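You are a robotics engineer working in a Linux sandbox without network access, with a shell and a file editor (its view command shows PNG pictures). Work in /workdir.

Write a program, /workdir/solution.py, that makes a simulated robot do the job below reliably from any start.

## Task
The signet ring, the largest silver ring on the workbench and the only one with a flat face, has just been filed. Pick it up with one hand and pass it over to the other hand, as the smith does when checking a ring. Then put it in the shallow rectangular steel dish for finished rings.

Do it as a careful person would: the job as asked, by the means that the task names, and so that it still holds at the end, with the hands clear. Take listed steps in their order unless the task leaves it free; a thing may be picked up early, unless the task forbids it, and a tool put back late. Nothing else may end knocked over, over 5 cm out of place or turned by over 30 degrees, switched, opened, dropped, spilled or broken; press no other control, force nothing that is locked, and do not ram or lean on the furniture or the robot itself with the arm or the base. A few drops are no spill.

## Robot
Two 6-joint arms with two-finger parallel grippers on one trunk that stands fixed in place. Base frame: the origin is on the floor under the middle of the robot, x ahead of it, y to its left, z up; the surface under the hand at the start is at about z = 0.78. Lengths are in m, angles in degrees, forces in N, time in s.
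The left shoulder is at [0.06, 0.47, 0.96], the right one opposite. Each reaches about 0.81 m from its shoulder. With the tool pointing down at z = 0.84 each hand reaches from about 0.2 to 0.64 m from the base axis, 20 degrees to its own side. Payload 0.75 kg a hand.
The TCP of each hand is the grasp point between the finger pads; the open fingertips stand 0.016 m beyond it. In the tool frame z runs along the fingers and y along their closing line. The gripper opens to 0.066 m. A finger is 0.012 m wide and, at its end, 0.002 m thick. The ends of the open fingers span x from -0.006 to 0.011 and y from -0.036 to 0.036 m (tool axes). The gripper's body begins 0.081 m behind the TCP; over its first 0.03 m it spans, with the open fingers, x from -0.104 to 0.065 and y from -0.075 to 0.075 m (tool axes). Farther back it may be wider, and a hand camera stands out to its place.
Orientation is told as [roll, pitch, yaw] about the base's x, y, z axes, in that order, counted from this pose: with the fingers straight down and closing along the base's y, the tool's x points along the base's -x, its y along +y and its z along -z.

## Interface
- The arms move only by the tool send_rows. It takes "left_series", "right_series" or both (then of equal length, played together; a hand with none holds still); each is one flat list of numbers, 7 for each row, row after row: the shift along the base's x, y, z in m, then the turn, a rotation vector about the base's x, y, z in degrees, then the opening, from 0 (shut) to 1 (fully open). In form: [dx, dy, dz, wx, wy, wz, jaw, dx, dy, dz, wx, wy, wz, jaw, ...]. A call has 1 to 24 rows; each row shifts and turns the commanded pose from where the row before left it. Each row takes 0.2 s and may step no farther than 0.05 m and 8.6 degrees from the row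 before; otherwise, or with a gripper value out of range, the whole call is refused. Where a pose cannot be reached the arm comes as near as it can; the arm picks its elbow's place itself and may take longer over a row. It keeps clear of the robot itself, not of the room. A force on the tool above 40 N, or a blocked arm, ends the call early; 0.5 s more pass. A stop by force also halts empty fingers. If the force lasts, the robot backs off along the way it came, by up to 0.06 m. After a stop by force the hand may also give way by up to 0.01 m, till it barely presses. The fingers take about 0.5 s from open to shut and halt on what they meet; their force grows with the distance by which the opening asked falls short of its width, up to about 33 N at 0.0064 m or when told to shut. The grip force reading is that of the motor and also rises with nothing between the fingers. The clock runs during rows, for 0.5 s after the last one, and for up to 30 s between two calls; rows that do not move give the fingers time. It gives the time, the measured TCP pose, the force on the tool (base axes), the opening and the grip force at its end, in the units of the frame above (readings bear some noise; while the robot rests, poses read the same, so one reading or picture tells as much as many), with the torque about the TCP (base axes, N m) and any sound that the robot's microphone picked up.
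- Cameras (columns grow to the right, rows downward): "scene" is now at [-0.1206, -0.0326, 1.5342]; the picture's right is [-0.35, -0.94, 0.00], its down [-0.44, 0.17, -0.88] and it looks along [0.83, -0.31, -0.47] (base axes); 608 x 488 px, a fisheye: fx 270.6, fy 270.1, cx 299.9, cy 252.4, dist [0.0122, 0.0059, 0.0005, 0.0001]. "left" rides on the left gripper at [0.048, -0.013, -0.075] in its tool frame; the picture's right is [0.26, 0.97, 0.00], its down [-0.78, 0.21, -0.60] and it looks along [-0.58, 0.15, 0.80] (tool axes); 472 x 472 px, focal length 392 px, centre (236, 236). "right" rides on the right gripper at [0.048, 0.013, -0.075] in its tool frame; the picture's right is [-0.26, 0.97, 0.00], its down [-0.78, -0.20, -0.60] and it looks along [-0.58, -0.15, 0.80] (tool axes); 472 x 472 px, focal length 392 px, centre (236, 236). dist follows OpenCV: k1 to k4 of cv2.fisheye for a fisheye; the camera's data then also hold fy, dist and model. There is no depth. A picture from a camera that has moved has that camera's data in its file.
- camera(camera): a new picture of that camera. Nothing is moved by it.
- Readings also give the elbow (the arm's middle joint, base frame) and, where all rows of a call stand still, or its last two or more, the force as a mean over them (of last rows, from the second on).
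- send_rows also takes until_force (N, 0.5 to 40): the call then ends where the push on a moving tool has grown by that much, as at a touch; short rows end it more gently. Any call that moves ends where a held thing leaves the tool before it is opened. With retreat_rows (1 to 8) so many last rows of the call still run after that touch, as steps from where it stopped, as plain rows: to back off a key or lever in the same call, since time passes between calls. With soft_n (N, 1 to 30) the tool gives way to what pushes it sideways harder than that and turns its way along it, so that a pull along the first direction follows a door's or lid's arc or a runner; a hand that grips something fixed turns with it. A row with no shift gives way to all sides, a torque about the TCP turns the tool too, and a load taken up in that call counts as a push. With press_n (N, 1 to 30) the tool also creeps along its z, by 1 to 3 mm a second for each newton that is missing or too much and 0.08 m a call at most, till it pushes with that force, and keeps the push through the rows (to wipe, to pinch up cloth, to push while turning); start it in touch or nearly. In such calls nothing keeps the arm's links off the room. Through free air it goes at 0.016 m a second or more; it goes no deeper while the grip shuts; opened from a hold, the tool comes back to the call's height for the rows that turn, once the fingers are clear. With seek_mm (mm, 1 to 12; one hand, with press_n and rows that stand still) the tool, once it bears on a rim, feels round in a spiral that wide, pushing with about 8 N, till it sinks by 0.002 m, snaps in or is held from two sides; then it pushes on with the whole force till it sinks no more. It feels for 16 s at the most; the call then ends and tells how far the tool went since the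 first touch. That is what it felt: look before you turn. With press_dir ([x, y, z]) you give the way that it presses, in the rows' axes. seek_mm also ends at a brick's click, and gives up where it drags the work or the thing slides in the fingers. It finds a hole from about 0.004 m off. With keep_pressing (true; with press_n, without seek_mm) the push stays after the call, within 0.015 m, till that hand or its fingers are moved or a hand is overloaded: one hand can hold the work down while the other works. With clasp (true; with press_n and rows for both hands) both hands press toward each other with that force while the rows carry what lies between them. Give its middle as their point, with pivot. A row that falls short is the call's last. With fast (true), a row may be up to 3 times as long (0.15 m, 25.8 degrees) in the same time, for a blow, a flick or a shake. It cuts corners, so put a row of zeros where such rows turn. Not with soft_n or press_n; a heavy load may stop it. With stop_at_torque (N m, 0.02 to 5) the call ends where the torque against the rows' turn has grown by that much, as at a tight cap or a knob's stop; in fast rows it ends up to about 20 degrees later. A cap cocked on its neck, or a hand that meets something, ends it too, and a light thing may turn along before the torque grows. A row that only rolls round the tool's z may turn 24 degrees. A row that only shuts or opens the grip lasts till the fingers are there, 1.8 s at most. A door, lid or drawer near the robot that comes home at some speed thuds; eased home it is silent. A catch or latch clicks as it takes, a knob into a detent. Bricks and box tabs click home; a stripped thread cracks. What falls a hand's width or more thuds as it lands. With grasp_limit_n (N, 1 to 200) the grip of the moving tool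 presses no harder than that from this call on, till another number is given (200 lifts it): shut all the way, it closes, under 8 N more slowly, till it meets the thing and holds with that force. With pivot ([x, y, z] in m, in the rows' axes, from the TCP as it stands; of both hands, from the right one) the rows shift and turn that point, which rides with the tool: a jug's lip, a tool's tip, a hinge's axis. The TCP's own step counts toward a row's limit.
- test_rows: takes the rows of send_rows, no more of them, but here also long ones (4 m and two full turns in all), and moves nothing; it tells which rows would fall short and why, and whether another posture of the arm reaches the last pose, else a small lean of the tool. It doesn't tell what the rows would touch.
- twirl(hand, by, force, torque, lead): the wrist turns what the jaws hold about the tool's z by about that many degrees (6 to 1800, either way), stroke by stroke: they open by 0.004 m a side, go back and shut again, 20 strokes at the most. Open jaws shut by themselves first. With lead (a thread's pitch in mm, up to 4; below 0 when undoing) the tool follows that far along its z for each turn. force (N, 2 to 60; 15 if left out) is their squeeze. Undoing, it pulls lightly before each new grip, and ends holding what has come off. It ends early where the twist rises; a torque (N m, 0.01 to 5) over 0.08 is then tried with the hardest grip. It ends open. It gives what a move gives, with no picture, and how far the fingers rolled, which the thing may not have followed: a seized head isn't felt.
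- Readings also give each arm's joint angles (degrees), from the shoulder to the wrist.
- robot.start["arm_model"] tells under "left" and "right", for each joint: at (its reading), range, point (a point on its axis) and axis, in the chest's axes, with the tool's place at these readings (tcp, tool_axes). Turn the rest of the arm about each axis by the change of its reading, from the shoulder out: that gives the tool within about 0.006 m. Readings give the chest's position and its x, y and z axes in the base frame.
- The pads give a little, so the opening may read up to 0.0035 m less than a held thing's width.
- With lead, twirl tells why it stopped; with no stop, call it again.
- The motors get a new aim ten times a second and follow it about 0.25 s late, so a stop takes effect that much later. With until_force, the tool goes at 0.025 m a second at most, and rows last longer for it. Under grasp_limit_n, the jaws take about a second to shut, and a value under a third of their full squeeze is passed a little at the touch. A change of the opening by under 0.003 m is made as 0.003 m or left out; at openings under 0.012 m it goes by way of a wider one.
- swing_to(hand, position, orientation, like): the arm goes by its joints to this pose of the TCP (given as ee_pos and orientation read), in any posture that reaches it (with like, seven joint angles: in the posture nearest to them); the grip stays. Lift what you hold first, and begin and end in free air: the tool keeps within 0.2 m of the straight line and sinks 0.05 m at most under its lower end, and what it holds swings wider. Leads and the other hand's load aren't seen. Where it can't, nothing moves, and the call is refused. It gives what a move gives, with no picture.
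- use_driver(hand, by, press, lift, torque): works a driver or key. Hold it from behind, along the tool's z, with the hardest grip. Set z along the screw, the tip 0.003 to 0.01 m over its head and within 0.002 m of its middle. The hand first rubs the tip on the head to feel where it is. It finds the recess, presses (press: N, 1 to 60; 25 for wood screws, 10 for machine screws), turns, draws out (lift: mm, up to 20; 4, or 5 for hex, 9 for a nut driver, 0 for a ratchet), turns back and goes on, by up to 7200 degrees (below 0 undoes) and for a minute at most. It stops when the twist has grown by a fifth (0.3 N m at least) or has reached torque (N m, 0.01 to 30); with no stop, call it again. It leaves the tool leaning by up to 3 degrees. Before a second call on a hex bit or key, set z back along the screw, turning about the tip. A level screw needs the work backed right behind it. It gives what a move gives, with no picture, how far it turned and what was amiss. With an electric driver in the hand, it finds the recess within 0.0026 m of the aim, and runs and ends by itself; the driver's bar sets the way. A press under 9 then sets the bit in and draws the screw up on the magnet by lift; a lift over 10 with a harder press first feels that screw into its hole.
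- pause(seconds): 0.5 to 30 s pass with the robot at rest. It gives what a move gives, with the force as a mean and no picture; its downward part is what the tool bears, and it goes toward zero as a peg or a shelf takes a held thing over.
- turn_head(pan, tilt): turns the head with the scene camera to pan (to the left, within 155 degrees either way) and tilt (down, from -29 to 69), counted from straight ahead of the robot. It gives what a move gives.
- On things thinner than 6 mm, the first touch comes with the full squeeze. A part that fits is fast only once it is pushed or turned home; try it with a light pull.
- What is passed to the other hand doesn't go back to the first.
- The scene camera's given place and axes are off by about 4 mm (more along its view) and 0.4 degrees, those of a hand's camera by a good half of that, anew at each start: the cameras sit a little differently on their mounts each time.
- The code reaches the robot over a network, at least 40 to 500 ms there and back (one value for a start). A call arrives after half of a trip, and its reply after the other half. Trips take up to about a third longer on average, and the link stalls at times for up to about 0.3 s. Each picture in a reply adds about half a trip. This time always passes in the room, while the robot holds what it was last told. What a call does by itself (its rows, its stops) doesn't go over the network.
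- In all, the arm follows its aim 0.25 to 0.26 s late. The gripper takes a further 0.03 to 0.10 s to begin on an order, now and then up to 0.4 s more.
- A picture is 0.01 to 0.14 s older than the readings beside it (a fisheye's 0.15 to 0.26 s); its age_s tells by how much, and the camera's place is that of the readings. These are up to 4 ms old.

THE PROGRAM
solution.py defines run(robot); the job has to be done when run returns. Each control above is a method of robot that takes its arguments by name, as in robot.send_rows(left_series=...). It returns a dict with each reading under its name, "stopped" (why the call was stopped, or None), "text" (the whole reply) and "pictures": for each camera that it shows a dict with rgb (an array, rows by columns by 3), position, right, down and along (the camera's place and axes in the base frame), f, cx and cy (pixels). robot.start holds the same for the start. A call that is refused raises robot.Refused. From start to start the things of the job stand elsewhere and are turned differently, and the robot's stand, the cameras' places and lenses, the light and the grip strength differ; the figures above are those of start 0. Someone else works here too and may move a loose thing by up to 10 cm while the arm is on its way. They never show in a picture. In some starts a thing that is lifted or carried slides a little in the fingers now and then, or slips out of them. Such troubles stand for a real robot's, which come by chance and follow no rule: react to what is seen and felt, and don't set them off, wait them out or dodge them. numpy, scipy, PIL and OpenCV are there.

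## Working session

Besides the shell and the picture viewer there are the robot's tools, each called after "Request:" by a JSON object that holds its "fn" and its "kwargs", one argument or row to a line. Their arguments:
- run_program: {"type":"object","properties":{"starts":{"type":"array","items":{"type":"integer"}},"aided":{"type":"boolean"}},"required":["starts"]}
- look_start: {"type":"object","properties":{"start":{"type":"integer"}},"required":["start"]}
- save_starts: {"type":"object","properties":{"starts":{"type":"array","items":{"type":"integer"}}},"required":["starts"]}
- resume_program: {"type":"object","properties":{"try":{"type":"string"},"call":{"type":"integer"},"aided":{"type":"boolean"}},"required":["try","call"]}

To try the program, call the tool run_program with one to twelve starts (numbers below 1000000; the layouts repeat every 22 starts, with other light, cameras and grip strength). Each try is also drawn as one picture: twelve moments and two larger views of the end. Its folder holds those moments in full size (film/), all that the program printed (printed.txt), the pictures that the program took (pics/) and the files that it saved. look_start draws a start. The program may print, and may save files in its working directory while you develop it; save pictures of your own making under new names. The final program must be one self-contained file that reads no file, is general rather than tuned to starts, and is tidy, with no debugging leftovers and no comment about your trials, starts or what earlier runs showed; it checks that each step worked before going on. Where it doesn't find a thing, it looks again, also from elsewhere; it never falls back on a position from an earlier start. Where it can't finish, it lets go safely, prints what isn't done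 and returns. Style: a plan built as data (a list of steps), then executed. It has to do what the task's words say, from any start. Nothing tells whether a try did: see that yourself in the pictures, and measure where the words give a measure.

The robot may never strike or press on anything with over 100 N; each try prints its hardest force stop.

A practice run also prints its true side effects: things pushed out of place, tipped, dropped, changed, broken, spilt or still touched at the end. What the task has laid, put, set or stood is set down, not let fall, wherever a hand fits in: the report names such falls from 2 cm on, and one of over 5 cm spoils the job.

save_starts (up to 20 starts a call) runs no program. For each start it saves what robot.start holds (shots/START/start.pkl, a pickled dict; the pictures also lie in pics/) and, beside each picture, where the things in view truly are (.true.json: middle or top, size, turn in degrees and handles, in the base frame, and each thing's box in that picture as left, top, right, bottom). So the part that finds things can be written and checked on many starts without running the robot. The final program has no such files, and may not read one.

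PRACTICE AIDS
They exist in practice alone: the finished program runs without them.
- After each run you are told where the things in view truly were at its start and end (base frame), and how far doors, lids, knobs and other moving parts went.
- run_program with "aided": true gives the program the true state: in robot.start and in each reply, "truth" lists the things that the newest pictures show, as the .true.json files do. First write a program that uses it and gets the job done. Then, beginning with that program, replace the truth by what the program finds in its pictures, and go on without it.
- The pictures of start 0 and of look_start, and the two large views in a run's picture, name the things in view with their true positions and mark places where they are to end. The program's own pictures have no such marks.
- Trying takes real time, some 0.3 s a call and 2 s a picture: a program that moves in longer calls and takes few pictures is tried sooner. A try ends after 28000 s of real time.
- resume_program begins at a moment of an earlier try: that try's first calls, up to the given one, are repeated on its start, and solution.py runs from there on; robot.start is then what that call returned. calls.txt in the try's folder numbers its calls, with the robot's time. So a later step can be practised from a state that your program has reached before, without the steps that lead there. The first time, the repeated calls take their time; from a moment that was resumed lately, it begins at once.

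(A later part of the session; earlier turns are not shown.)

```bash
cd /workdir && cat build.sh && wc -l dev/*.py && cat dev/arm.py dev/vis.py
```

```text
#!/bin/bash
# build.sh [final]
cd /workdir
cat dev/arm.py dev/vis.py dev/shapes.py dev/bench.py dev/find.py dev/job.py > dev/core.py
if [ "$1" = final ]; then cp dev/core.py solution.py; else cat dev/core.py dev/logger.py > solution.py; fi
python -c "import ast;ast.parse(open('solution.py').read())" && wc -l solution.py
   186 dev/arm.py
    15 dev/base.py
    58 dev/bench.py
    12 dev/brief.py
    23 dev/cases.py
  1068 dev/core.py
    19 dev/d1.py
    16 dev/d2.py
    31 dev/d3.py
    26 dev/d4.py
    10 dev/data.py
    17 dev/e1.py
    29 dev/e2.py
    19 dev/e3.py
    19 dev/e4.py
    42 dev/e5.py
    55 dev/e6.py
    16 dev/e7.py
    50 dev/f1.py
    88 dev/find.py
    23 dev/fr.py
    33 dev/fr2.py
   397 dev/job.py
    31 dev/k1.py
    30 dev/k2.py
    43 dev/lib.py
    76 dev/logger.py
    15 dev/montage.py
    15 dev/moves.py
    15 dev/r1.py
    17 dev/r2.py
    15 dev/s1.py
     6 dev/s2.py
     9 dev/s3.py
   113 dev/shapes.py
    18 dev/showfit.py
    10 dev/story.py
    19 dev/t1.py
    11 dev/t2.py
    13 dev/t3.py
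    35 dev/t4.py
   226 dev/vis.py
    27 dev/w1.py
    32 dev/w2.py
    38 dev/w3.py
    18 dev/w4.py
    31 dev/w5.py
    62 dev/w6.py
    30 dev/w7.py
     7 dev/w8.py
    27 dev/x1.py
    18 dev/x2.py
    45 dev/x3.py
     7 dev/x4.py
     8 dev/x5.py
    23 dev/y1.py
    14 dev/y2.py
  3356 total
from collections import Counter, namedtuple
from itertools import takewhile

import cv2
import numpy as np
from scipy.spatial.distance import cdist
from scipy.spatial.transform import Rotation

UP, LEVEL = np.array([0.0, 0.0, 1.0]), np.array([1.0, 1.0, 0.0])
TOOL_DOWN = np.diag([-1.0, 1.0, -1.0])
BENCH, FULL_OPENING = 0.78, 0.066
TIP = np.array([0.004, 0.0, 0.016])      # middle of the fingertips, in the tool frame
JOINTS = [0, 1, 3, 4, 5, 6]              # the third of the seven listed joints is fixed
FRICTION = np.array([0.12, 1.05, 0.38, 0.1, 0.2, 0.1])   # half of each joint's dead band, degrees
ROW_SHIFT, ROW_TURN, ROWS_A_CALL = 0.045, 8.0, 24
BENT_ELBOW = 56                          # straighter than this, friction reads as a force near the stop limit
LEAST_TILT, MOST_TILT = 25, 50           # degrees by which a hand leans outward at the bench


def turn(vector):
    """Rotation matrix of a rotation vector in degrees."""
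    return Rotation.from_rotvec(vector, degrees=True).as_matrix()


def turn_between(start, end):
    """Rotation vector, in degrees, that takes one set of axes to another."""
    return Rotation.from_matrix(end @ start.T).as_rotvec(degrees=True)


def unit(vector):
    return np.asarray(vector, float) / np.linalg.norm(vector)


class Arm:
    """One arm. Poses are those of the point midway between the fingertips."""

    def __init__(self, robot, side):
        self.robot, self.side = robot, side
        model, chest = robot.start["arm_model"][side], np.array(robot.start["chest position"])
        self.zero = np.array(model["at"])[JOINTS]
        self.points = np.array(model["point"])[JOINTS] + chest
        self.axes = np.array([unit(model["axis"][j]) for j in JOINTS])
        self.limits = np.array(model["range"])[JOINTS]
        self.tool_axes = Rotation.from_matrix(np.array(model["tool_axes"]).T).as_matrix()
        self.tool_point = np.array(model["tcp"]) + chest + self.tool_axes @ TIP
        self.shoulder = self.points[1]
        self.read(robot.start)
        self.jaw = min(1.0, self.width / FULL_OPENING)
        self.aim = self.joints.copy()
        self.band_middle = np.zeros(6)

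    def forward(self, joints):
        """Tip position, tool axes and Jacobian at these joint angles."""
        rotation, shift, axes, points = np.eye(3), np.zeros(3), [], []
        steps = turn(self.axes * (joints - self.zero)[:, None])
        for axis, point, step in zip(self.axes, self.points, steps):
            axes.append(rotation @ axis)
            points.append(rotation @ point + shift)
            shift = shift + rotation @ (point - step @ point)
            rotation = rotation @ step
        tip = rotation @ self.tool_point + shift
        jacobian = np.vstack([np.cross(axes, tip - np.array(points)).T, np.transpose(axes)])
        return tip, rotation @ self.tool_axes, jacobian

    def inverse(self, position, rotation, seed):
        """Joint angles near the seed that give this pose, or None."""
        joints = np.array(seed, float)
        for _ in range(60):
            tip, axes, jacobian = self.forward(joints)
            error = np.r_[position - tip, np.radians(turn_between(axes, rotation))]
            if np.abs(error).max() < 2e-5:
                return joints
            step = np.linalg.solve(jacobian.T @ jacobian + 1e-6 * np.eye(6), jacobian.T @ error)
            joints += np.degrees(step) / max(1.0, np.abs(step).max() / 0.25)
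        return None

    def read(self, reply):
        name = self.side + "_"
        self.rotation = Rotation.from_euler("xyz", reply[name + "orientation"], degrees=True).as_matrix() @ TOOL_DOWN
        self.position = np.array(reply[name + "ee_pos"]) + self.rotation @ TIP
        self.width = reply[name + "width"]
        coarse = np.array(reply[name + "joint angles"])[JOINTS]
        tip, _, jacobian = self.forward(coarse)
        self.joints = coarse + np.degrees(np.linalg.pinv(jacobian[:3], 0.05) @ (self.position - tip))

    def route(self, position, rotation, stride):
        """Joint angles along the straight way to a pose, or None where it leaves the arm's reach."""
        start, axes, _ = self.forward(self.joints)
        twist = turn_between(axes, rotation)
        count = int(max(np.linalg.norm(position - start) / stride, np.linalg.norm(twist) / 6.0)) + 1
        path = [self.joints]
        for part in np.arange(1, count + 1) / count:
            joints = self.inverse(start + part * (position - start), turn(part * twist) @ axes, path[-1])
            if joints is None or np.any(joints < self.limits[:, 0]) or np.any(joints > self.limits[:, 1]):
                return None
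            path.append(joints)
        return path

    def play(self, aims):
        """Send the rows that lead the commanded pose through these joint angles. True if all of them ran."""
        rows = []
        for aim in aims:
            (p0, r0, _), (p1, r1, _) = self.forward(self.aim), self.forward(aim)
            shift, twist = (p1 - r1 @ TIP) - (p0 - r0 @ TIP), turn_between(r0, r1)
            count = int(max(np.linalg.norm(shift) / ROW_SHIFT, np.linalg.norm(twist) / ROW_TURN)) + 1
            rows += [[*(shift / count), *(twist / count), self.jaw]] * count
            self.aim = aim
        for first in range(0, len(rows), ROWS_A_CALL):
            series = [float(x) for row in rows[first:first + ROWS_A_CALL] for x in row]
            if not self.send(series):
                self.aim = self.joints + self.band_middle
                return False
        return True

    def send(self, series):
        try:
            reply = self.robot.send_rows(**{self.side + "_series": series})
        except self.robot.Refused:
            return False
        self.read(reply)
        return not reply["stopped"] and "out of reach" not in reply["text"]

    def move(self, position, rotation, stride=0.03):
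        """Go straight to a pose, leading each joint by its friction. True if the whole way was run."""
        path = self.route(np.asarray(position, float), rotation, stride)
        if path is None:
            return False
        lead, anchor, heading, aims = self.aim - self.joints, path[0], np.zeros(6), []
        for before, joints in zip(path, path[1:]):
            going = np.abs(joints - anchor) > 0.04
            heading = np.where(going, np.sign(joints - anchor), heading)
            anchor = np.where(going, joints, anchor)
            wanted = np.where(heading != 0, self.band_middle + heading * FRICTION, lead)
            if np.abs(wanted - lead).max() > 0.5:
                aims.append(before + wanted)
            lead = wanted
            aims.append(joints + lead)
        if not self.play(aims + aims[-1:]):
            return False
        lead = self.aim - self.joints
        moved = np.where(np.abs(self.joints - path[0]) > 0.1, heading, 0)
        kept = np.clip(self.band_middle, lead - FRICTION, lead + FRICTION)
        self.band_middle = np.where(moved != 0, lead - moved * FRICTION, kept)
        return True

    def settle(self, position, rotation, within=0.0015, stride=0.03, tries=4):
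        """Move to a pose and correct until the readings agree with it."""
        for _ in range(tries):
            if not self.move(position, rotation, stride):
                return False
            if np.linalg.norm(self.position - position) < within:
                break
        return True

    def grip(self, opening):
        self.jaw = opening / FULL_OPENING
        self.play([self.aim] * 3)

    def leaning(self, point, tilt, yaw=0):
        """Tool axes that lean by so many degrees from straight down, away from the shoulder toward a point."""
        offset = point - self.shoulder
        return turn(UP * (np.degrees(np.arctan2(offset[1], offset[0])) + yaw)) @ turn([0, -tilt, 0]) @ TOOL_DOWN

    def distance(self, point):
        return np.linalg.norm((point - self.shoulder) * LEVEL)

    def elbow_at(self, position, rotation):
        """How far the elbow is bent in a pose, in degrees; 0 if the pose is out of reach."""
        joints = self.inverse(position, rotation, self.joints)
        return joints[2] if joints is not None and joints[1] < self.limits[1, 1] - 1 else 0

    def lean_for(self, point, offset=(0, 0, 0), yaw=0, least=LEAST_TILT):
        """The steepest tool axes with which the arm is at ease at an offset from a point; None if out of reach."""
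        found = None
        for tilt in range(least, MOST_TILT + 1, 5):
            axes = self.leaning(point, tilt, yaw)
            elbow = self.elbow_at(point + axes @ offset, axes)
            found = axes if elbow > 0 else found
            if elbow > BENT_ELBOW:
                break
        return found

    def within_reach(self, position, rotation):
        """The position, drawn back toward the shoulder by a few millimetres where it is just out of reach."""
        trials = position + np.outer(np.arange(0, 0.008, 0.001), unit((self.shoulder - position) * LEVEL))
        return next((trial for trial in trials if self.elbow_at(trial, rotation) > 0), position)


# ---------------------------------------------------------------- pictures

class View:
    """A picture with its camera's geometry and a map of its edges."""

    def __init__(self, picture):
        self.colours = np.log(picture["rgb"].astype(np.float32) + 25)
        self.axes = np.array([picture["right"], picture["down"], picture["along"]], float)
        self.position = np.array(picture["position"], float)
        self.focal = np.array([picture["f"], picture.get("fy", picture["f"])])
        self.middle = np.array([picture["cx"], picture["cy"]]) - 0.5
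        self.fisheye = picture["dist"] if picture.get("model") == "fisheye" else None
        self.size = np.array(self.colours.shape[1::-1])
        self.hidden = np.zeros(self.colours.shape[:2], np.uint8)
        self.directions, self.grain = edge_maps(self.colours)
        self.blurred = {}
        self.sheen = np.tanh((self.colours - cv2.GaussianBlur(self.colours, (0, 0), 3)).mean(2, keepdims=True) / 0.4)

    def project(self, points):
        local = (points - self.position) @ self.axes.T
        across, depth = local[..., :2], local[..., 2:]
        if self.fisheye is None:
            return self.middle + self.focal * across / np.maximum(depth, 1e-3)
        radius = np.maximum(np.linalg.norm(across, axis=-1, keepdims=True), 1e-9)
        angle = np.arctan2(radius, depth)
        bent = angle + sum(k * angle ** (2 * n + 3) for n, k in enumerate(self.fisheye))
        return self.middle + self.focal * across * bent / radius

    def ray(self, pixel):
        """The line of sight through a pixel of a hand camera."""
        return unit(np.r_[(pixel - self.middle) / self.focal, 1.0] @ self.axes)

    def frames(self, pixels, margin=1):
        return np.all((pixels >= margin) & (pixels <= self.size - 1 - margin), axis=-1)

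    def shows(self, pixels):
        column, row = np.clip(np.rint(pixels), 0, self.size - 1).astype(int).T
        return self.frames(pixels) & (self.hidden[row, column] == 0)

    def hide(self, corners):
        """Leave out what lies behind a convex body."""
        outline = cv2.convexHull(np.clip(self.project(corners), -9999, 9999).astype(np.int32))
        cv2.fillConvexPoly(self.hidden, outline, 1)
        cv2.polylines(self.hidden, [outline], True, 1, 7)

    def edges(self, blur):
        """The edge map widened by a blur, less broad textures such as wood grain."""
        if blur not in self.blurred:
            visible = self.directions * (self.hidden == 0)[:, :, None]
            fine, broad = (cv2.GaussianBlur(visible, (0, 0), sigma) for sigma in (blur, blur + 5))
            self.blurred[blur] = (fine - broad) * max(1.0, blur / 1.5) ** 0.5
        return self.blurred[blur]

    def trace(self, edges):
        """Pixels of points on edges, and their directions less the mean, so that mere stripes match nothing."""
        pixels = self.project(edges[:, :3])
        du, dv = (self.project(edges[:, :3] + 1e-4 * edges[:, 3:]) - pixels).T
        directions = harmonics(2 * np.arctan2(-du, dv))
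        return pixels, directions - directions.mean(0)

    def agreement(self, edges, blur):
        """How well the picture shows these edges: 0 by chance, toward 1 for a clear match."""
        pixels, directions = self.trace(edges)
        seen = self.shows(pixels)
        found = np.sum(sample(self.edges(blur), pixels[seen]) * directions[seen])
        return found / np.sqrt(len(pixels) * max(seen.sum(), len(pixels) / 3))

    def support(self, edges):
        """How well the worse half of an outline runs along the picture's grain, whatever its contrast."""
        pixels, directions = self.trace(edges)
        seen, found = self.shows(pixels), np.zeros(len(pixels))
        found[seen] = np.sum(sample(self.grain, pixels[seen]) * directions[seen, :2], axis=1)
        lengths = np.linalg.norm(np.cross(edges[:, 3:], unit(edges[0, :3] - self.position)), axis=1)
        eighths = np.floor(np.arctan2(*(pixels - pixels.mean(0)).T) * 4 / np.pi).astype(int) % 8
        means = np.bincount(eighths, lengths * found, 8) / (np.bincount(eighths, lengths, 8) + 1e-9)
        return np.sort(means)[:4].mean()

    def surface(self, points):
        """How much of one colour the picture is at these points, and how much brighter than beside them."""
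        pixels = self.project(points)
        pixels = pixels[self.shows(pixels)]
        if len(pixels) < len(points) / 4:
            return 0.0, 0.0
        colours = sample(self.colours, pixels)
        uneven = np.tanh(np.abs(colours - np.median(colours, axis=0)).mean(1) / 0.12).mean()
        return 1 - uneven, sample(self.sheen, pixels).mean()

    def best_shift(self, edges, blur, radius):
        """The shift of these edges in the picture, by up to so many pixels, that fits best, after its score."""
        pixels, directions = self.trace(edges)
        near = self.frames(pixels, -radius)
        if not near.any():
            return 0.0, np.zeros(2)
        corner = np.floor(pixels[near].min(0)).astype(int)
        column, row = (np.rint(pixels[near]).astype(int) - corner).T
        template = np.zeros((row.max() + 1, column.max() + 1, 4), np.float32)
        np.add.at(template, (row, column), directions[near] / len(pixels))
        size = tuple(int(n + 2 * radius) for n in template.shape[1::-1])
        cut = np.float32([[1, 0, radius - corner[0]], [0, 1, radius - corner[1]]])
        window = cv2.warpAffine(self.edges(blur), cut, size, flags=cv2.INTER_NEAREST)
        _, score, _, place = cv2.minMaxLoc(cv2.matchTemplate(window, template, cv2.TM_CCORR))
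        return score, np.array(place) - radius


def harmonics(doubled):
    """Directions, given as doubled angles, as vectors whose products peak where two lines are parallel."""
    return np.stack([np.cos(doubled), np.sin(doubled), np.cos(2 * doubled), np.sin(2 * doubled)], axis=-1)


def gradients(image, blur):
    """Doubled angle of the colour gradient, its squared size, and the same with what has no clear direction."""
    gu, gv = cv2.Sobel(image, -1, 1, 0), cv2.Sobel(image, -1, 0, 1)
    uu, vv, uv = (cv2.GaussianBlur(product.sum(2), (0, 0), blur) for product in (gu * gu, gv * gv, gu * gv))
    return np.arctan2(2 * uv, uu - vv), np.hypot(2 * uv, uu - vv), uu + vv


def edge_maps(colours):
    """The direction of the edge at each pixel: in four channels for fitting, and in two, free of contrast, for checking.

    Of the four, one pair grows with contrast and counts thin bright lines, such as polished rims, twice;
    the other tells directions finely, however faint the edge.
    """
    image = cv2.GaussianBlur(colours, (0, 0), 0.8)
    lines = cv2.morphologyEx(image, cv2.MORPH_TOPHAT, cv2.getStructuringElement(cv2.MORPH_ELLIPSE, (9, 9)))
    layers = [gradients(layer, 0.1) for layer in (image, lines)]
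    noise = np.median(layers[0][1]) + 1e-6
    strong = sum(harmonics(angle)[..., :2] * np.log1p(size / 4 / noise)[..., None] ** 0.7 for angle, size, _ in layers)
    angle, size, total = gradients(image, 1.0)
    clear = (harmonics(angle) * (size / (total + 2 * noise))[..., None]).astype(np.float32)
    return np.dstack([0.3 * strong, 0.5 * clear[..., 2:]]).astype(np.float32), clear[..., :2]


def sample(image, pixels):
    corner = np.floor(pixels).astype(int)
    (u, v), (du, dv) = corner.T, (pixels - corner).T[:, :, None]
    return ((1 - dv) * ((1 - du) * image[v, u] + du * image[v, u + 1])
            + dv * ((1 - du) * image[v + 1, u] + du * image[v + 1, u + 1]))


def climb(score, start, steps):
    """Pattern search for the nearest maximum of a score."""
    best, value = start, score(start)
    for scale in (1, 0.5, 0.25):
        for _ in range(12):
            before = value
            for step in scale * np.diag(steps)[steps > 0]:
                for trial in (best + step, best - step):
                    trial_value = score(trial)
                    if trial_value > value:
                        best, value = trial, trial_value
                        break
            if value == before:
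                break
    return best, value


Sighting = namedtuple("Sighting", "score centre axes")
NOTHING = Sighting(0.0, np.zeros(3), np.eye(3))


class Shape:
    """A known body, found in pictures by its edges."""

    TURNS = (0, 0, 0)                    # first steps of a fit about its own axes, in degrees
    BLUR = 1.8                           # pixels by which the coarse search may miss an edge

    def edges(self, eye):
        """Rows of point and tangent, in the body's own frame, of the edges that are seen from the eye."""
        raise NotImplementedError

    def likeness(self, view, centre, axes):
        """A factor for what tells the body besides its edges."""
        return 1.0

    def prospect(self, centre, axes):
        """A factor for how likely the body is to be in this pose at all."""
        return 1.0

    def drawn(self, view, centre, axes):
        edges = self.edges((view.position - centre) @ axes)
        return np.hstack([centre + edges[:, :3] @ axes.T, edges[:, 3:] @ axes.T])

    def refine(self, view, centre, axes):
        distance = np.linalg.norm(centre - view.position)
        along = (centre - view.position) / distance
        across = unit(np.cross(along, view.axes[0]))
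        frame = np.array([across, np.cross(along, across), along])
        pixel = distance / view.focal[0]
        steps = np.r_[1.5 * pixel, 1.5 * pixel, 0.02 * distance, self.TURNS]

        def pose(change):
            return centre + change[:3] @ frame, axes @ turn(change[3:])

        def score(change, blur):
            place = pose(change)
            return view.agreement(self.drawn(view, *place), blur) * self.prospect(*place)

        change, _ = climb(lambda x: score(x, 1.5), np.zeros(6), steps)
        change, value = climb(lambda x: score(x, 0.7) * self.likeness(view, *pose(x)), change, 0.4 * steps)
        return Sighting(value, *pose(change))

    def locate(self, view, guess, attitudes, slack, depths, tries=8):
        """The best fit within slack of a guess, in about one of the attitudes.

        Depths are the factors by which its distance may differ from that of the guess;
        so many tries, unlike in depth or attitude, are fitted closely.
        """
        pixel, distance = view.project(guess), np.linalg.norm(guess - view.position)
        radius = int(slack * view.focal[0] / max(distance, 0.06)) + 2
        if not view.frames(pixel, -radius):
            return NOTHING
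        hits = {}
        for row, depth in enumerate(depths):
            at = view.position + depth * (guess - view.position)
            for column, axes in enumerate(attitudes):
                score, shift = view.best_shift(self.drawn(view, at, axes), self.BLUR, radius)
                centre = view.position + view.ray(pixel + shift) * depth * distance
                hits[row, column] = Sighting(score * self.prospect(centre, axes), centre, axes)
        chosen = []
        for cell in sorted(hits, key=lambda cell: -hits[cell].score):
            if all(np.abs(np.subtract(cell, other)).sum() > 1 for other in chosen):
                chosen.append(cell)
        fits = [self.refine(view, hits[cell].centre, hits[cell].axes) for cell in chosen[:tries]]
        return max(fits + [NOTHING], key=lambda fit: fit.score)
```

```bash
cd /workdir && cat dev/shapes.py dev/bench.py dev/find.py
```

```text
# ---------------------------------------------------------------- shapes, as rows of point and tangent

def line(start, end, count):
    start, end = np.array(start, float), np.array(end, float)
    parts = (np.arange(count)[:, None] + 0.5) / count
    return np.hstack([start + parts * (end - start), np.tile(unit(end - start), (count, 1))])


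def arc(middle, radius, first, last, count):
    angles = np.linspace(first, last, count)
    cos, sin, zero = np.cos(angles), np.sin(angles), np.zeros(count)
    return np.column_stack([middle[0] + radius * cos, middle[1] + radius * sin, zero, -sin, cos, zero])


def raised(edges, height):
    return edges + [0, 0, height, 0, 0, 0]


def signet_outline(radius, face, half_width):
    """A circle that runs out into a flat face across its x axis."""
    upper, lower = [face, half_width, 0], [face, -half_width, 0]
    start = np.arctan2(half_width, face) + np.arccos(radius / np.hypot(face, half_width))
    band = arc([0, 0], radius, start, 2 * np.pi - start, 36)
    return np.vstack([band, line(band[-1, :3], lower, 9), line(lower, upper, 15), line(upper, band[0, :3], 9)])


def rounded_rectangle(length, width, radius):
    x, y = length / 2 - radius, width / 2 - radius
    corners = [arc(middle, radius, n * np.pi / 2, (n + 1) * np.pi / 2, 7)
               for n, middle in enumerate([(x, y), (-x, y), (-x, -y), (x, -y)])]
    sides = [line(corners[n - 1][-1, :3], corners[n][0, :3], 22 if n % 2 else 14) for n in range(4)]
    return np.vstack(corners + sides)


class Ring(Shape):
    """The signet ring, its bore along z and its face toward x."""

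    TURNS = (2, 2, 5)
    BORE, WIDTH = 0.0099, 0.011
    OUTSIDE, INSIDE = signet_outline(0.0112, 0.0122, 0.0083), signet_outline(BORE, 0.0104, 0.0073)
    HULL = np.vstack([raised(OUTSIDE, -WIDTH / 2), raised(OUTSIDE, WIDTH / 2)])[:, :3]
    UPRIGHT = line([0, 0, -WIDTH / 2], [0, 0, WIDTH / 2], 8)
    CORNERS = np.sum(OUTSIDE[:, 3:] * np.roll(OUTSIDE[:, 3:], 1, axis=0), axis=1) < 0.8

    def edges(self, eye):
        near = np.copysign(self.WIDTH / 2, eye[2])
        facing = np.sum((eye - self.OUTSIDE[:, :3]) * np.cross(self.OUTSIDE[:, 3:], UP), axis=1) > 0
        sight = self.INSIDE[:, :2] + (eye[:2] - self.INSIDE[:, :2]) * 2 * near / (eye[2] + near)
        through = ~facing & (np.hypot(*sight.T) < self.BORE)
        uprights = self.OUTSIDE[(facing != np.roll(facing, 1)) | (facing & self.CORNERS), :3]
        return np.vstack([raised(self.INSIDE, near), raised(self.OUTSIDE, near),
                          raised(self.OUTSIDE[facing], -near), raised(self.INSIDE[through], -near),
                          *(self.UPRIGHT + np.r_[point, 0, 0, 0] for point in uprights)])

    def likeness(self, view, centre, axes):
        """The flat end of the band mirrors one colour, while its walls are streaked."""
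        near = np.copysign(self.WIDTH / 2, (view.position - centre) @ axes[:, 2])
        even, bright = view.surface(centre + raised((self.INSIDE + self.OUTSIDE) / 2, near)[:, :3] @ axes.T)
        return 0.5 + 0.7 * even + 0.5 * bright


class RestingRing(Ring):
    """The ring where it lies or stands on the bench, within what the arm's readings may be off."""

    def prospect(self, centre, axes):
        slope = np.degrees(np.arccos(min(1.0, abs(axes[2, 2]))))
        clearance = centre[2] + (self.HULL @ axes[2]).min() - BENCH
        excess = [(min(slope, 90 - slope) - 5) / 7, (-0.005 - clearance) / 0.008, (clearance - 0.014) / 0.012]
        return 1 / (1 + np.sum(np.maximum(excess, 0) ** 2))

    def refine(self, view, centre, axes):
        """Among clutter a few strong edges are not enough: the outline has to show all round."""
        score, centre, axes = super().refine(view, centre, axes)
        support = view.support(self.drawn(view, centre, axes)) * self.prospect(centre, axes)
        return Sighting(np.sqrt(max(score, 0) * max(support, 0)), centre, axes)


class Dish(Shape):
    """The rim of the dish, about its middle."""

    TURNS, BLUR = (1, 1, 1.5), 2.8
    SIZE, HEIGHT, DEPTH = np.array([0.11, 0.08]), 0.018, 0.014
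    RIM = np.vstack([rounded_rectangle(*SIZE, 0.016), rounded_rectangle(*(SIZE - 0.004), 0.014)])
    WALL = np.vstack([RIM, raised(RIM, -0.005), raised(RIM, -0.01)])[:, :3]

    def edges(self, eye):
        return self.RIM


class Fingers(Shape):
    """A hand's fingers as its own camera sees them, about the point between their tips."""

    def __init__(self, opening):
        self.opening, lines = opening, []
        for side in (-1, 1):
            tip, root = self.section(side, 0.0), self.section(side, 0.04)
            lines += [line(tip[0], tip[1], 10), line(tip[0], root[0], 20), line(tip[2], root[2], 20)]
        self.lines = np.vstack(lines)

    def section(self, side, back):
        """Corners of a finger so far behind its tip: two on the pad, then two on the outside."""
        half, pad = 0.00495 + 0.3475 * back, self.opening / 2 + 0.092 * back
        outer = self.opening / 2 + 0.0015 + 0.43 * back
        return np.array([[-half, side * pad, -back], [half, side * pad, -back],
                         [0.00495 + 0.2 * back, side * outer, -back], [-half, side * outer, -back]])

    def edges(self, eye):
        return self.lines


RING, RESTING_RING, DISH = Ring(), RestingRing(), Dish()


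# ---------------------------------------------------------------- the bench from above

class BenchMap:
    """The scene picture redrawn as a plan of the bench, to tell where the hands' cameras should look."""

    CELL = 0.0025

    def __init__(self, view, height):
        xs, ys = np.arange(0.25, 0.88, self.CELL), np.arange(-0.6, 0.6, self.CELL)
        self.points = np.dstack([*np.meshgrid(xs, ys, indexing="ij"), np.full((len(xs), len(ys)), height)])
        pixels = view.project(self.points).astype(np.float32)
        self.image = cv2.remap(np.log(np.exp(view.colours) - 15), pixels, None, cv2.INTER_CUBIC)

    def peaks(self, score, apart, nearest=0.32, aside=0.37):
        """Cells of the score's peaks in front of the robot, best first."""
        x, y = self.points[..., 0], self.points[..., 1]
        highest = score == cv2.dilate(score, np.ones((2 * int(apart / self.CELL) + 1,) * 2))
        cells = np.argwhere(highest & (x > nearest) & (np.abs(y) < aside) & (np.hypot(x, y) < 0.78))
        return sorted(map(tuple, cells), key=lambda cell: -score[cell])

    def changes(self, earlier):
        """Cells where something has come or gone since an earlier map."""
        difference = self.image - earlier.image
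        fine, broad = (cv2.GaussianBlur(difference, (0, 0), sigma) for sigma in (1.5, 12))
        change = cv2.GaussianBlur(np.abs(fine - broad).mean(2), (0, 0), 2.5)
        return [cell for cell in self.peaks(change, 0.025, 0.27, 0.53) if change[cell] > 0.05 + 2 * np.median(change)]

    def ring_spots(self, earlier):
        """Ring-sized dark spots on plain ground, after places that have changed since an earlier map."""
        smooth = cv2.GaussianBlur(self.image.mean(2), (0, 0), 0.007 / self.CELL)
        aa, bb, ab = (cv2.Sobel(smooth, -1, *order) for order in ((2, 0), (0, 2), (1, 1)))
        hollow = (aa + bb) / 2 - np.hypot((aa - bb) / 2, ab)
        around = np.abs(np.hypot(*np.mgrid[-14:15, -14:15]) - 11) <= 2
        fine = cv2.GaussianBlur(self.image, (0, 0), 1.5)
        mean, square = (cv2.filter2D(layer, -1, around / around.sum()) for layer in (fine, fine ** 2))
        clutter = np.sqrt(np.maximum(square - mean ** 2, 0).mean(2))
        score = hollow / (clutter + 0.02)
        nearby = cv2.dilate(score, np.ones((9, 9)))
        changed = sorted(self.changes(earlier), key=lambda cell: -nearby[cell])
        return [self.points[cell] for cell in changed[:3] + self.peaks(score, 0.015)[:5]]

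    def dish_spots(self):
        """Dish-sized rectangles with colourless glints along all four sides."""
        white = self.image.min(2) - 0.5 * np.ptp(self.image - np.median(self.image, axis=(0, 1)), axis=2)
        glints = np.tanh(cv2.morphologyEx(white, cv2.MORPH_TOPHAT, np.ones((7, 7))) / 0.4)
        offsets, half = np.dstack(np.mgrid[-36:37, -36:37]) * self.CELL, DISH.SIZE / 2
        scores = []
        for yaw in range(0, 180, 10):
            local = offsets @ turn(UP * yaw)[:2, :2]
            beyond = (np.abs(local) - half).max(2)
            rim = (beyond > -0.008) & (beyond < 0.002)
            masks = [rim & (sign * local[..., n] > half[n] - 0.008) for n in (0, 1) for sign in (-1, 1)]
            masks.append((beyond > 0.008) & (beyond < 0.02))
            *sides, surround = (cv2.filter2D(glints, -1, mask / mask.sum()) for mask in masks)
            scores.append(np.min(sides, axis=0) + np.mean(sides, axis=0) - 2 * surround)
        return [self.points[cell] for cell in self.peaks(np.max(scores, axis=0), 0.05)[:5]]


# ---------------------------------------------------------------- finding things with a hand camera

RING_SCORE, DISH_SCORE, FINGER_SCORE = 0.28, 0.34, 0.4


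def spread(middle, step, count):
    return middle + step * np.arange(-count, count + 1)


def turned(axes, yaws):
    return [axes @ turn(UP * yaw) for yaw in yaws]


def best_of(fits):
    return max(fits, key=lambda fit: fit.score)


def is_lying(thing):
    return abs(thing.axes[2, 2]) > 0.95


def upright(yaw):
    """Axes of a ring that stands on its band with its bore toward this bearing."""
    return turn(UP * yaw) @ turn([0, 90, 0])


def fit_ring(shape, view, centre, axes):
    return shape.locate(view, centre, turned(axes, range(0, 360, 15)), 0.012, spread(1, 0.04, 3))


def follow_ring(view, ring):
    """The ring close to where it was, or None."""
    fit = fit_ring(RING, view, ring.centre, ring.axes)
    return fit if fit.score > RING_SCORE else None


def follow_resting_ring(view, ring):
    """The same on the bench, where from afar a lying ring looks like one that stands facing the camera."""
    x, y, _ = ring.centre - view.position if is_lying(ring) else ring.axes[:, 2]
    attitudes = np.eye(3), upright(np.degrees(np.arctan2(y, x)))
    fit = best_of(fit_ring(RESTING_RING, view, ring.centre, axes) for axes in attitudes)
    return fit if fit.score > RING_SCORE * 0.6 else None


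def follow_own_ring(view, ring, closing):
    """The ring in the camera's own hand, where it may have swung about the fingers' closing line, or None."""
    fit = best_of(RING.locate(view, ring.centre, turned(turn(closing * swing) @ ring.axes, spread(0, 15, 3)),
                              0.008, spread(1, 0.04, 2), tries=3) for swing in spread(0, 13, 3))
    return fit if fit.score > RING_SCORE else None


def seek_ring(view, spot):
    """The ring, lying or standing on the bench round a spot, or None."""
    guesses = [spot + [x, y, 0] for x in (-0.018, 0.018) for y in (-0.018, 0.018)]
    lying = turned(np.eye(3), range(0, 360, 20))
    standing = [upright(yaw) @ turn(UP * roll) for roll in range(0, 360, 60) for yaw in range(0, 180, 15)]
    ring = best_of(RESTING_RING.locate(view, guess + rise * UP, attitudes, 0.02, spread(1, 0.06, 1), tries=3)
                   for guess in guesses for attitudes, rise in ((lying, 0), (standing, RING.WIDTH / 2)))
    ring = follow_resting_ring(view, ring) if ring.score > 0 else None
    return ring if ring and ring.score > RING_SCORE else None


def seek_offered_ring(view, ring):
    """The ring in the other hand, whose readings may be some centimetres off, or None."""
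    guesses = [ring.centre + [x, y, 0] @ view.axes for x in spread(0, 0.03, 1) for y in spread(0, 0.03, 1)]
    attitudes = turned(ring.axes, spread(0, 15, 2))
    ring = best_of(RING.locate(view, guess, attitudes, 0.018, spread(1, 0.05, 3), tries=2) for guess in guesses)
    return follow_ring(view, ring) if ring.score > 0 else None


def follow_dish(view, dish):
    """The dish, of which only a part may show, where it was, or None."""
    fit = DISH.locate(view, dish.centre, turned(dish.axes, spread(0, 2, 1)), 0.008, spread(1, 0.015, 2))
    return fit if fit.score > DISH_SCORE / 2 else None


def seek_dish(view, spot):
    """The dish on the bench round a spot, or None."""
    dish = DISH.locate(view, spot, turned(np.eye(3), range(0, 180, 6)), 0.04, spread(1, 0.03, 4))
    dish = follow_dish(view, dish) if dish.score > 0 else None
    on_bench = dish and abs(dish.centre[2] - BENCH - DISH.HEIGHT) < 0.025 and is_lying(dish)
    return dish if on_bench and dish.score > DISH_SCORE else None


def lies_in(dish, point):
    return np.all(np.abs((point - dish.centre) @ dish.axes)[:2] < DISH.SIZE / 2 - 0.008)
```

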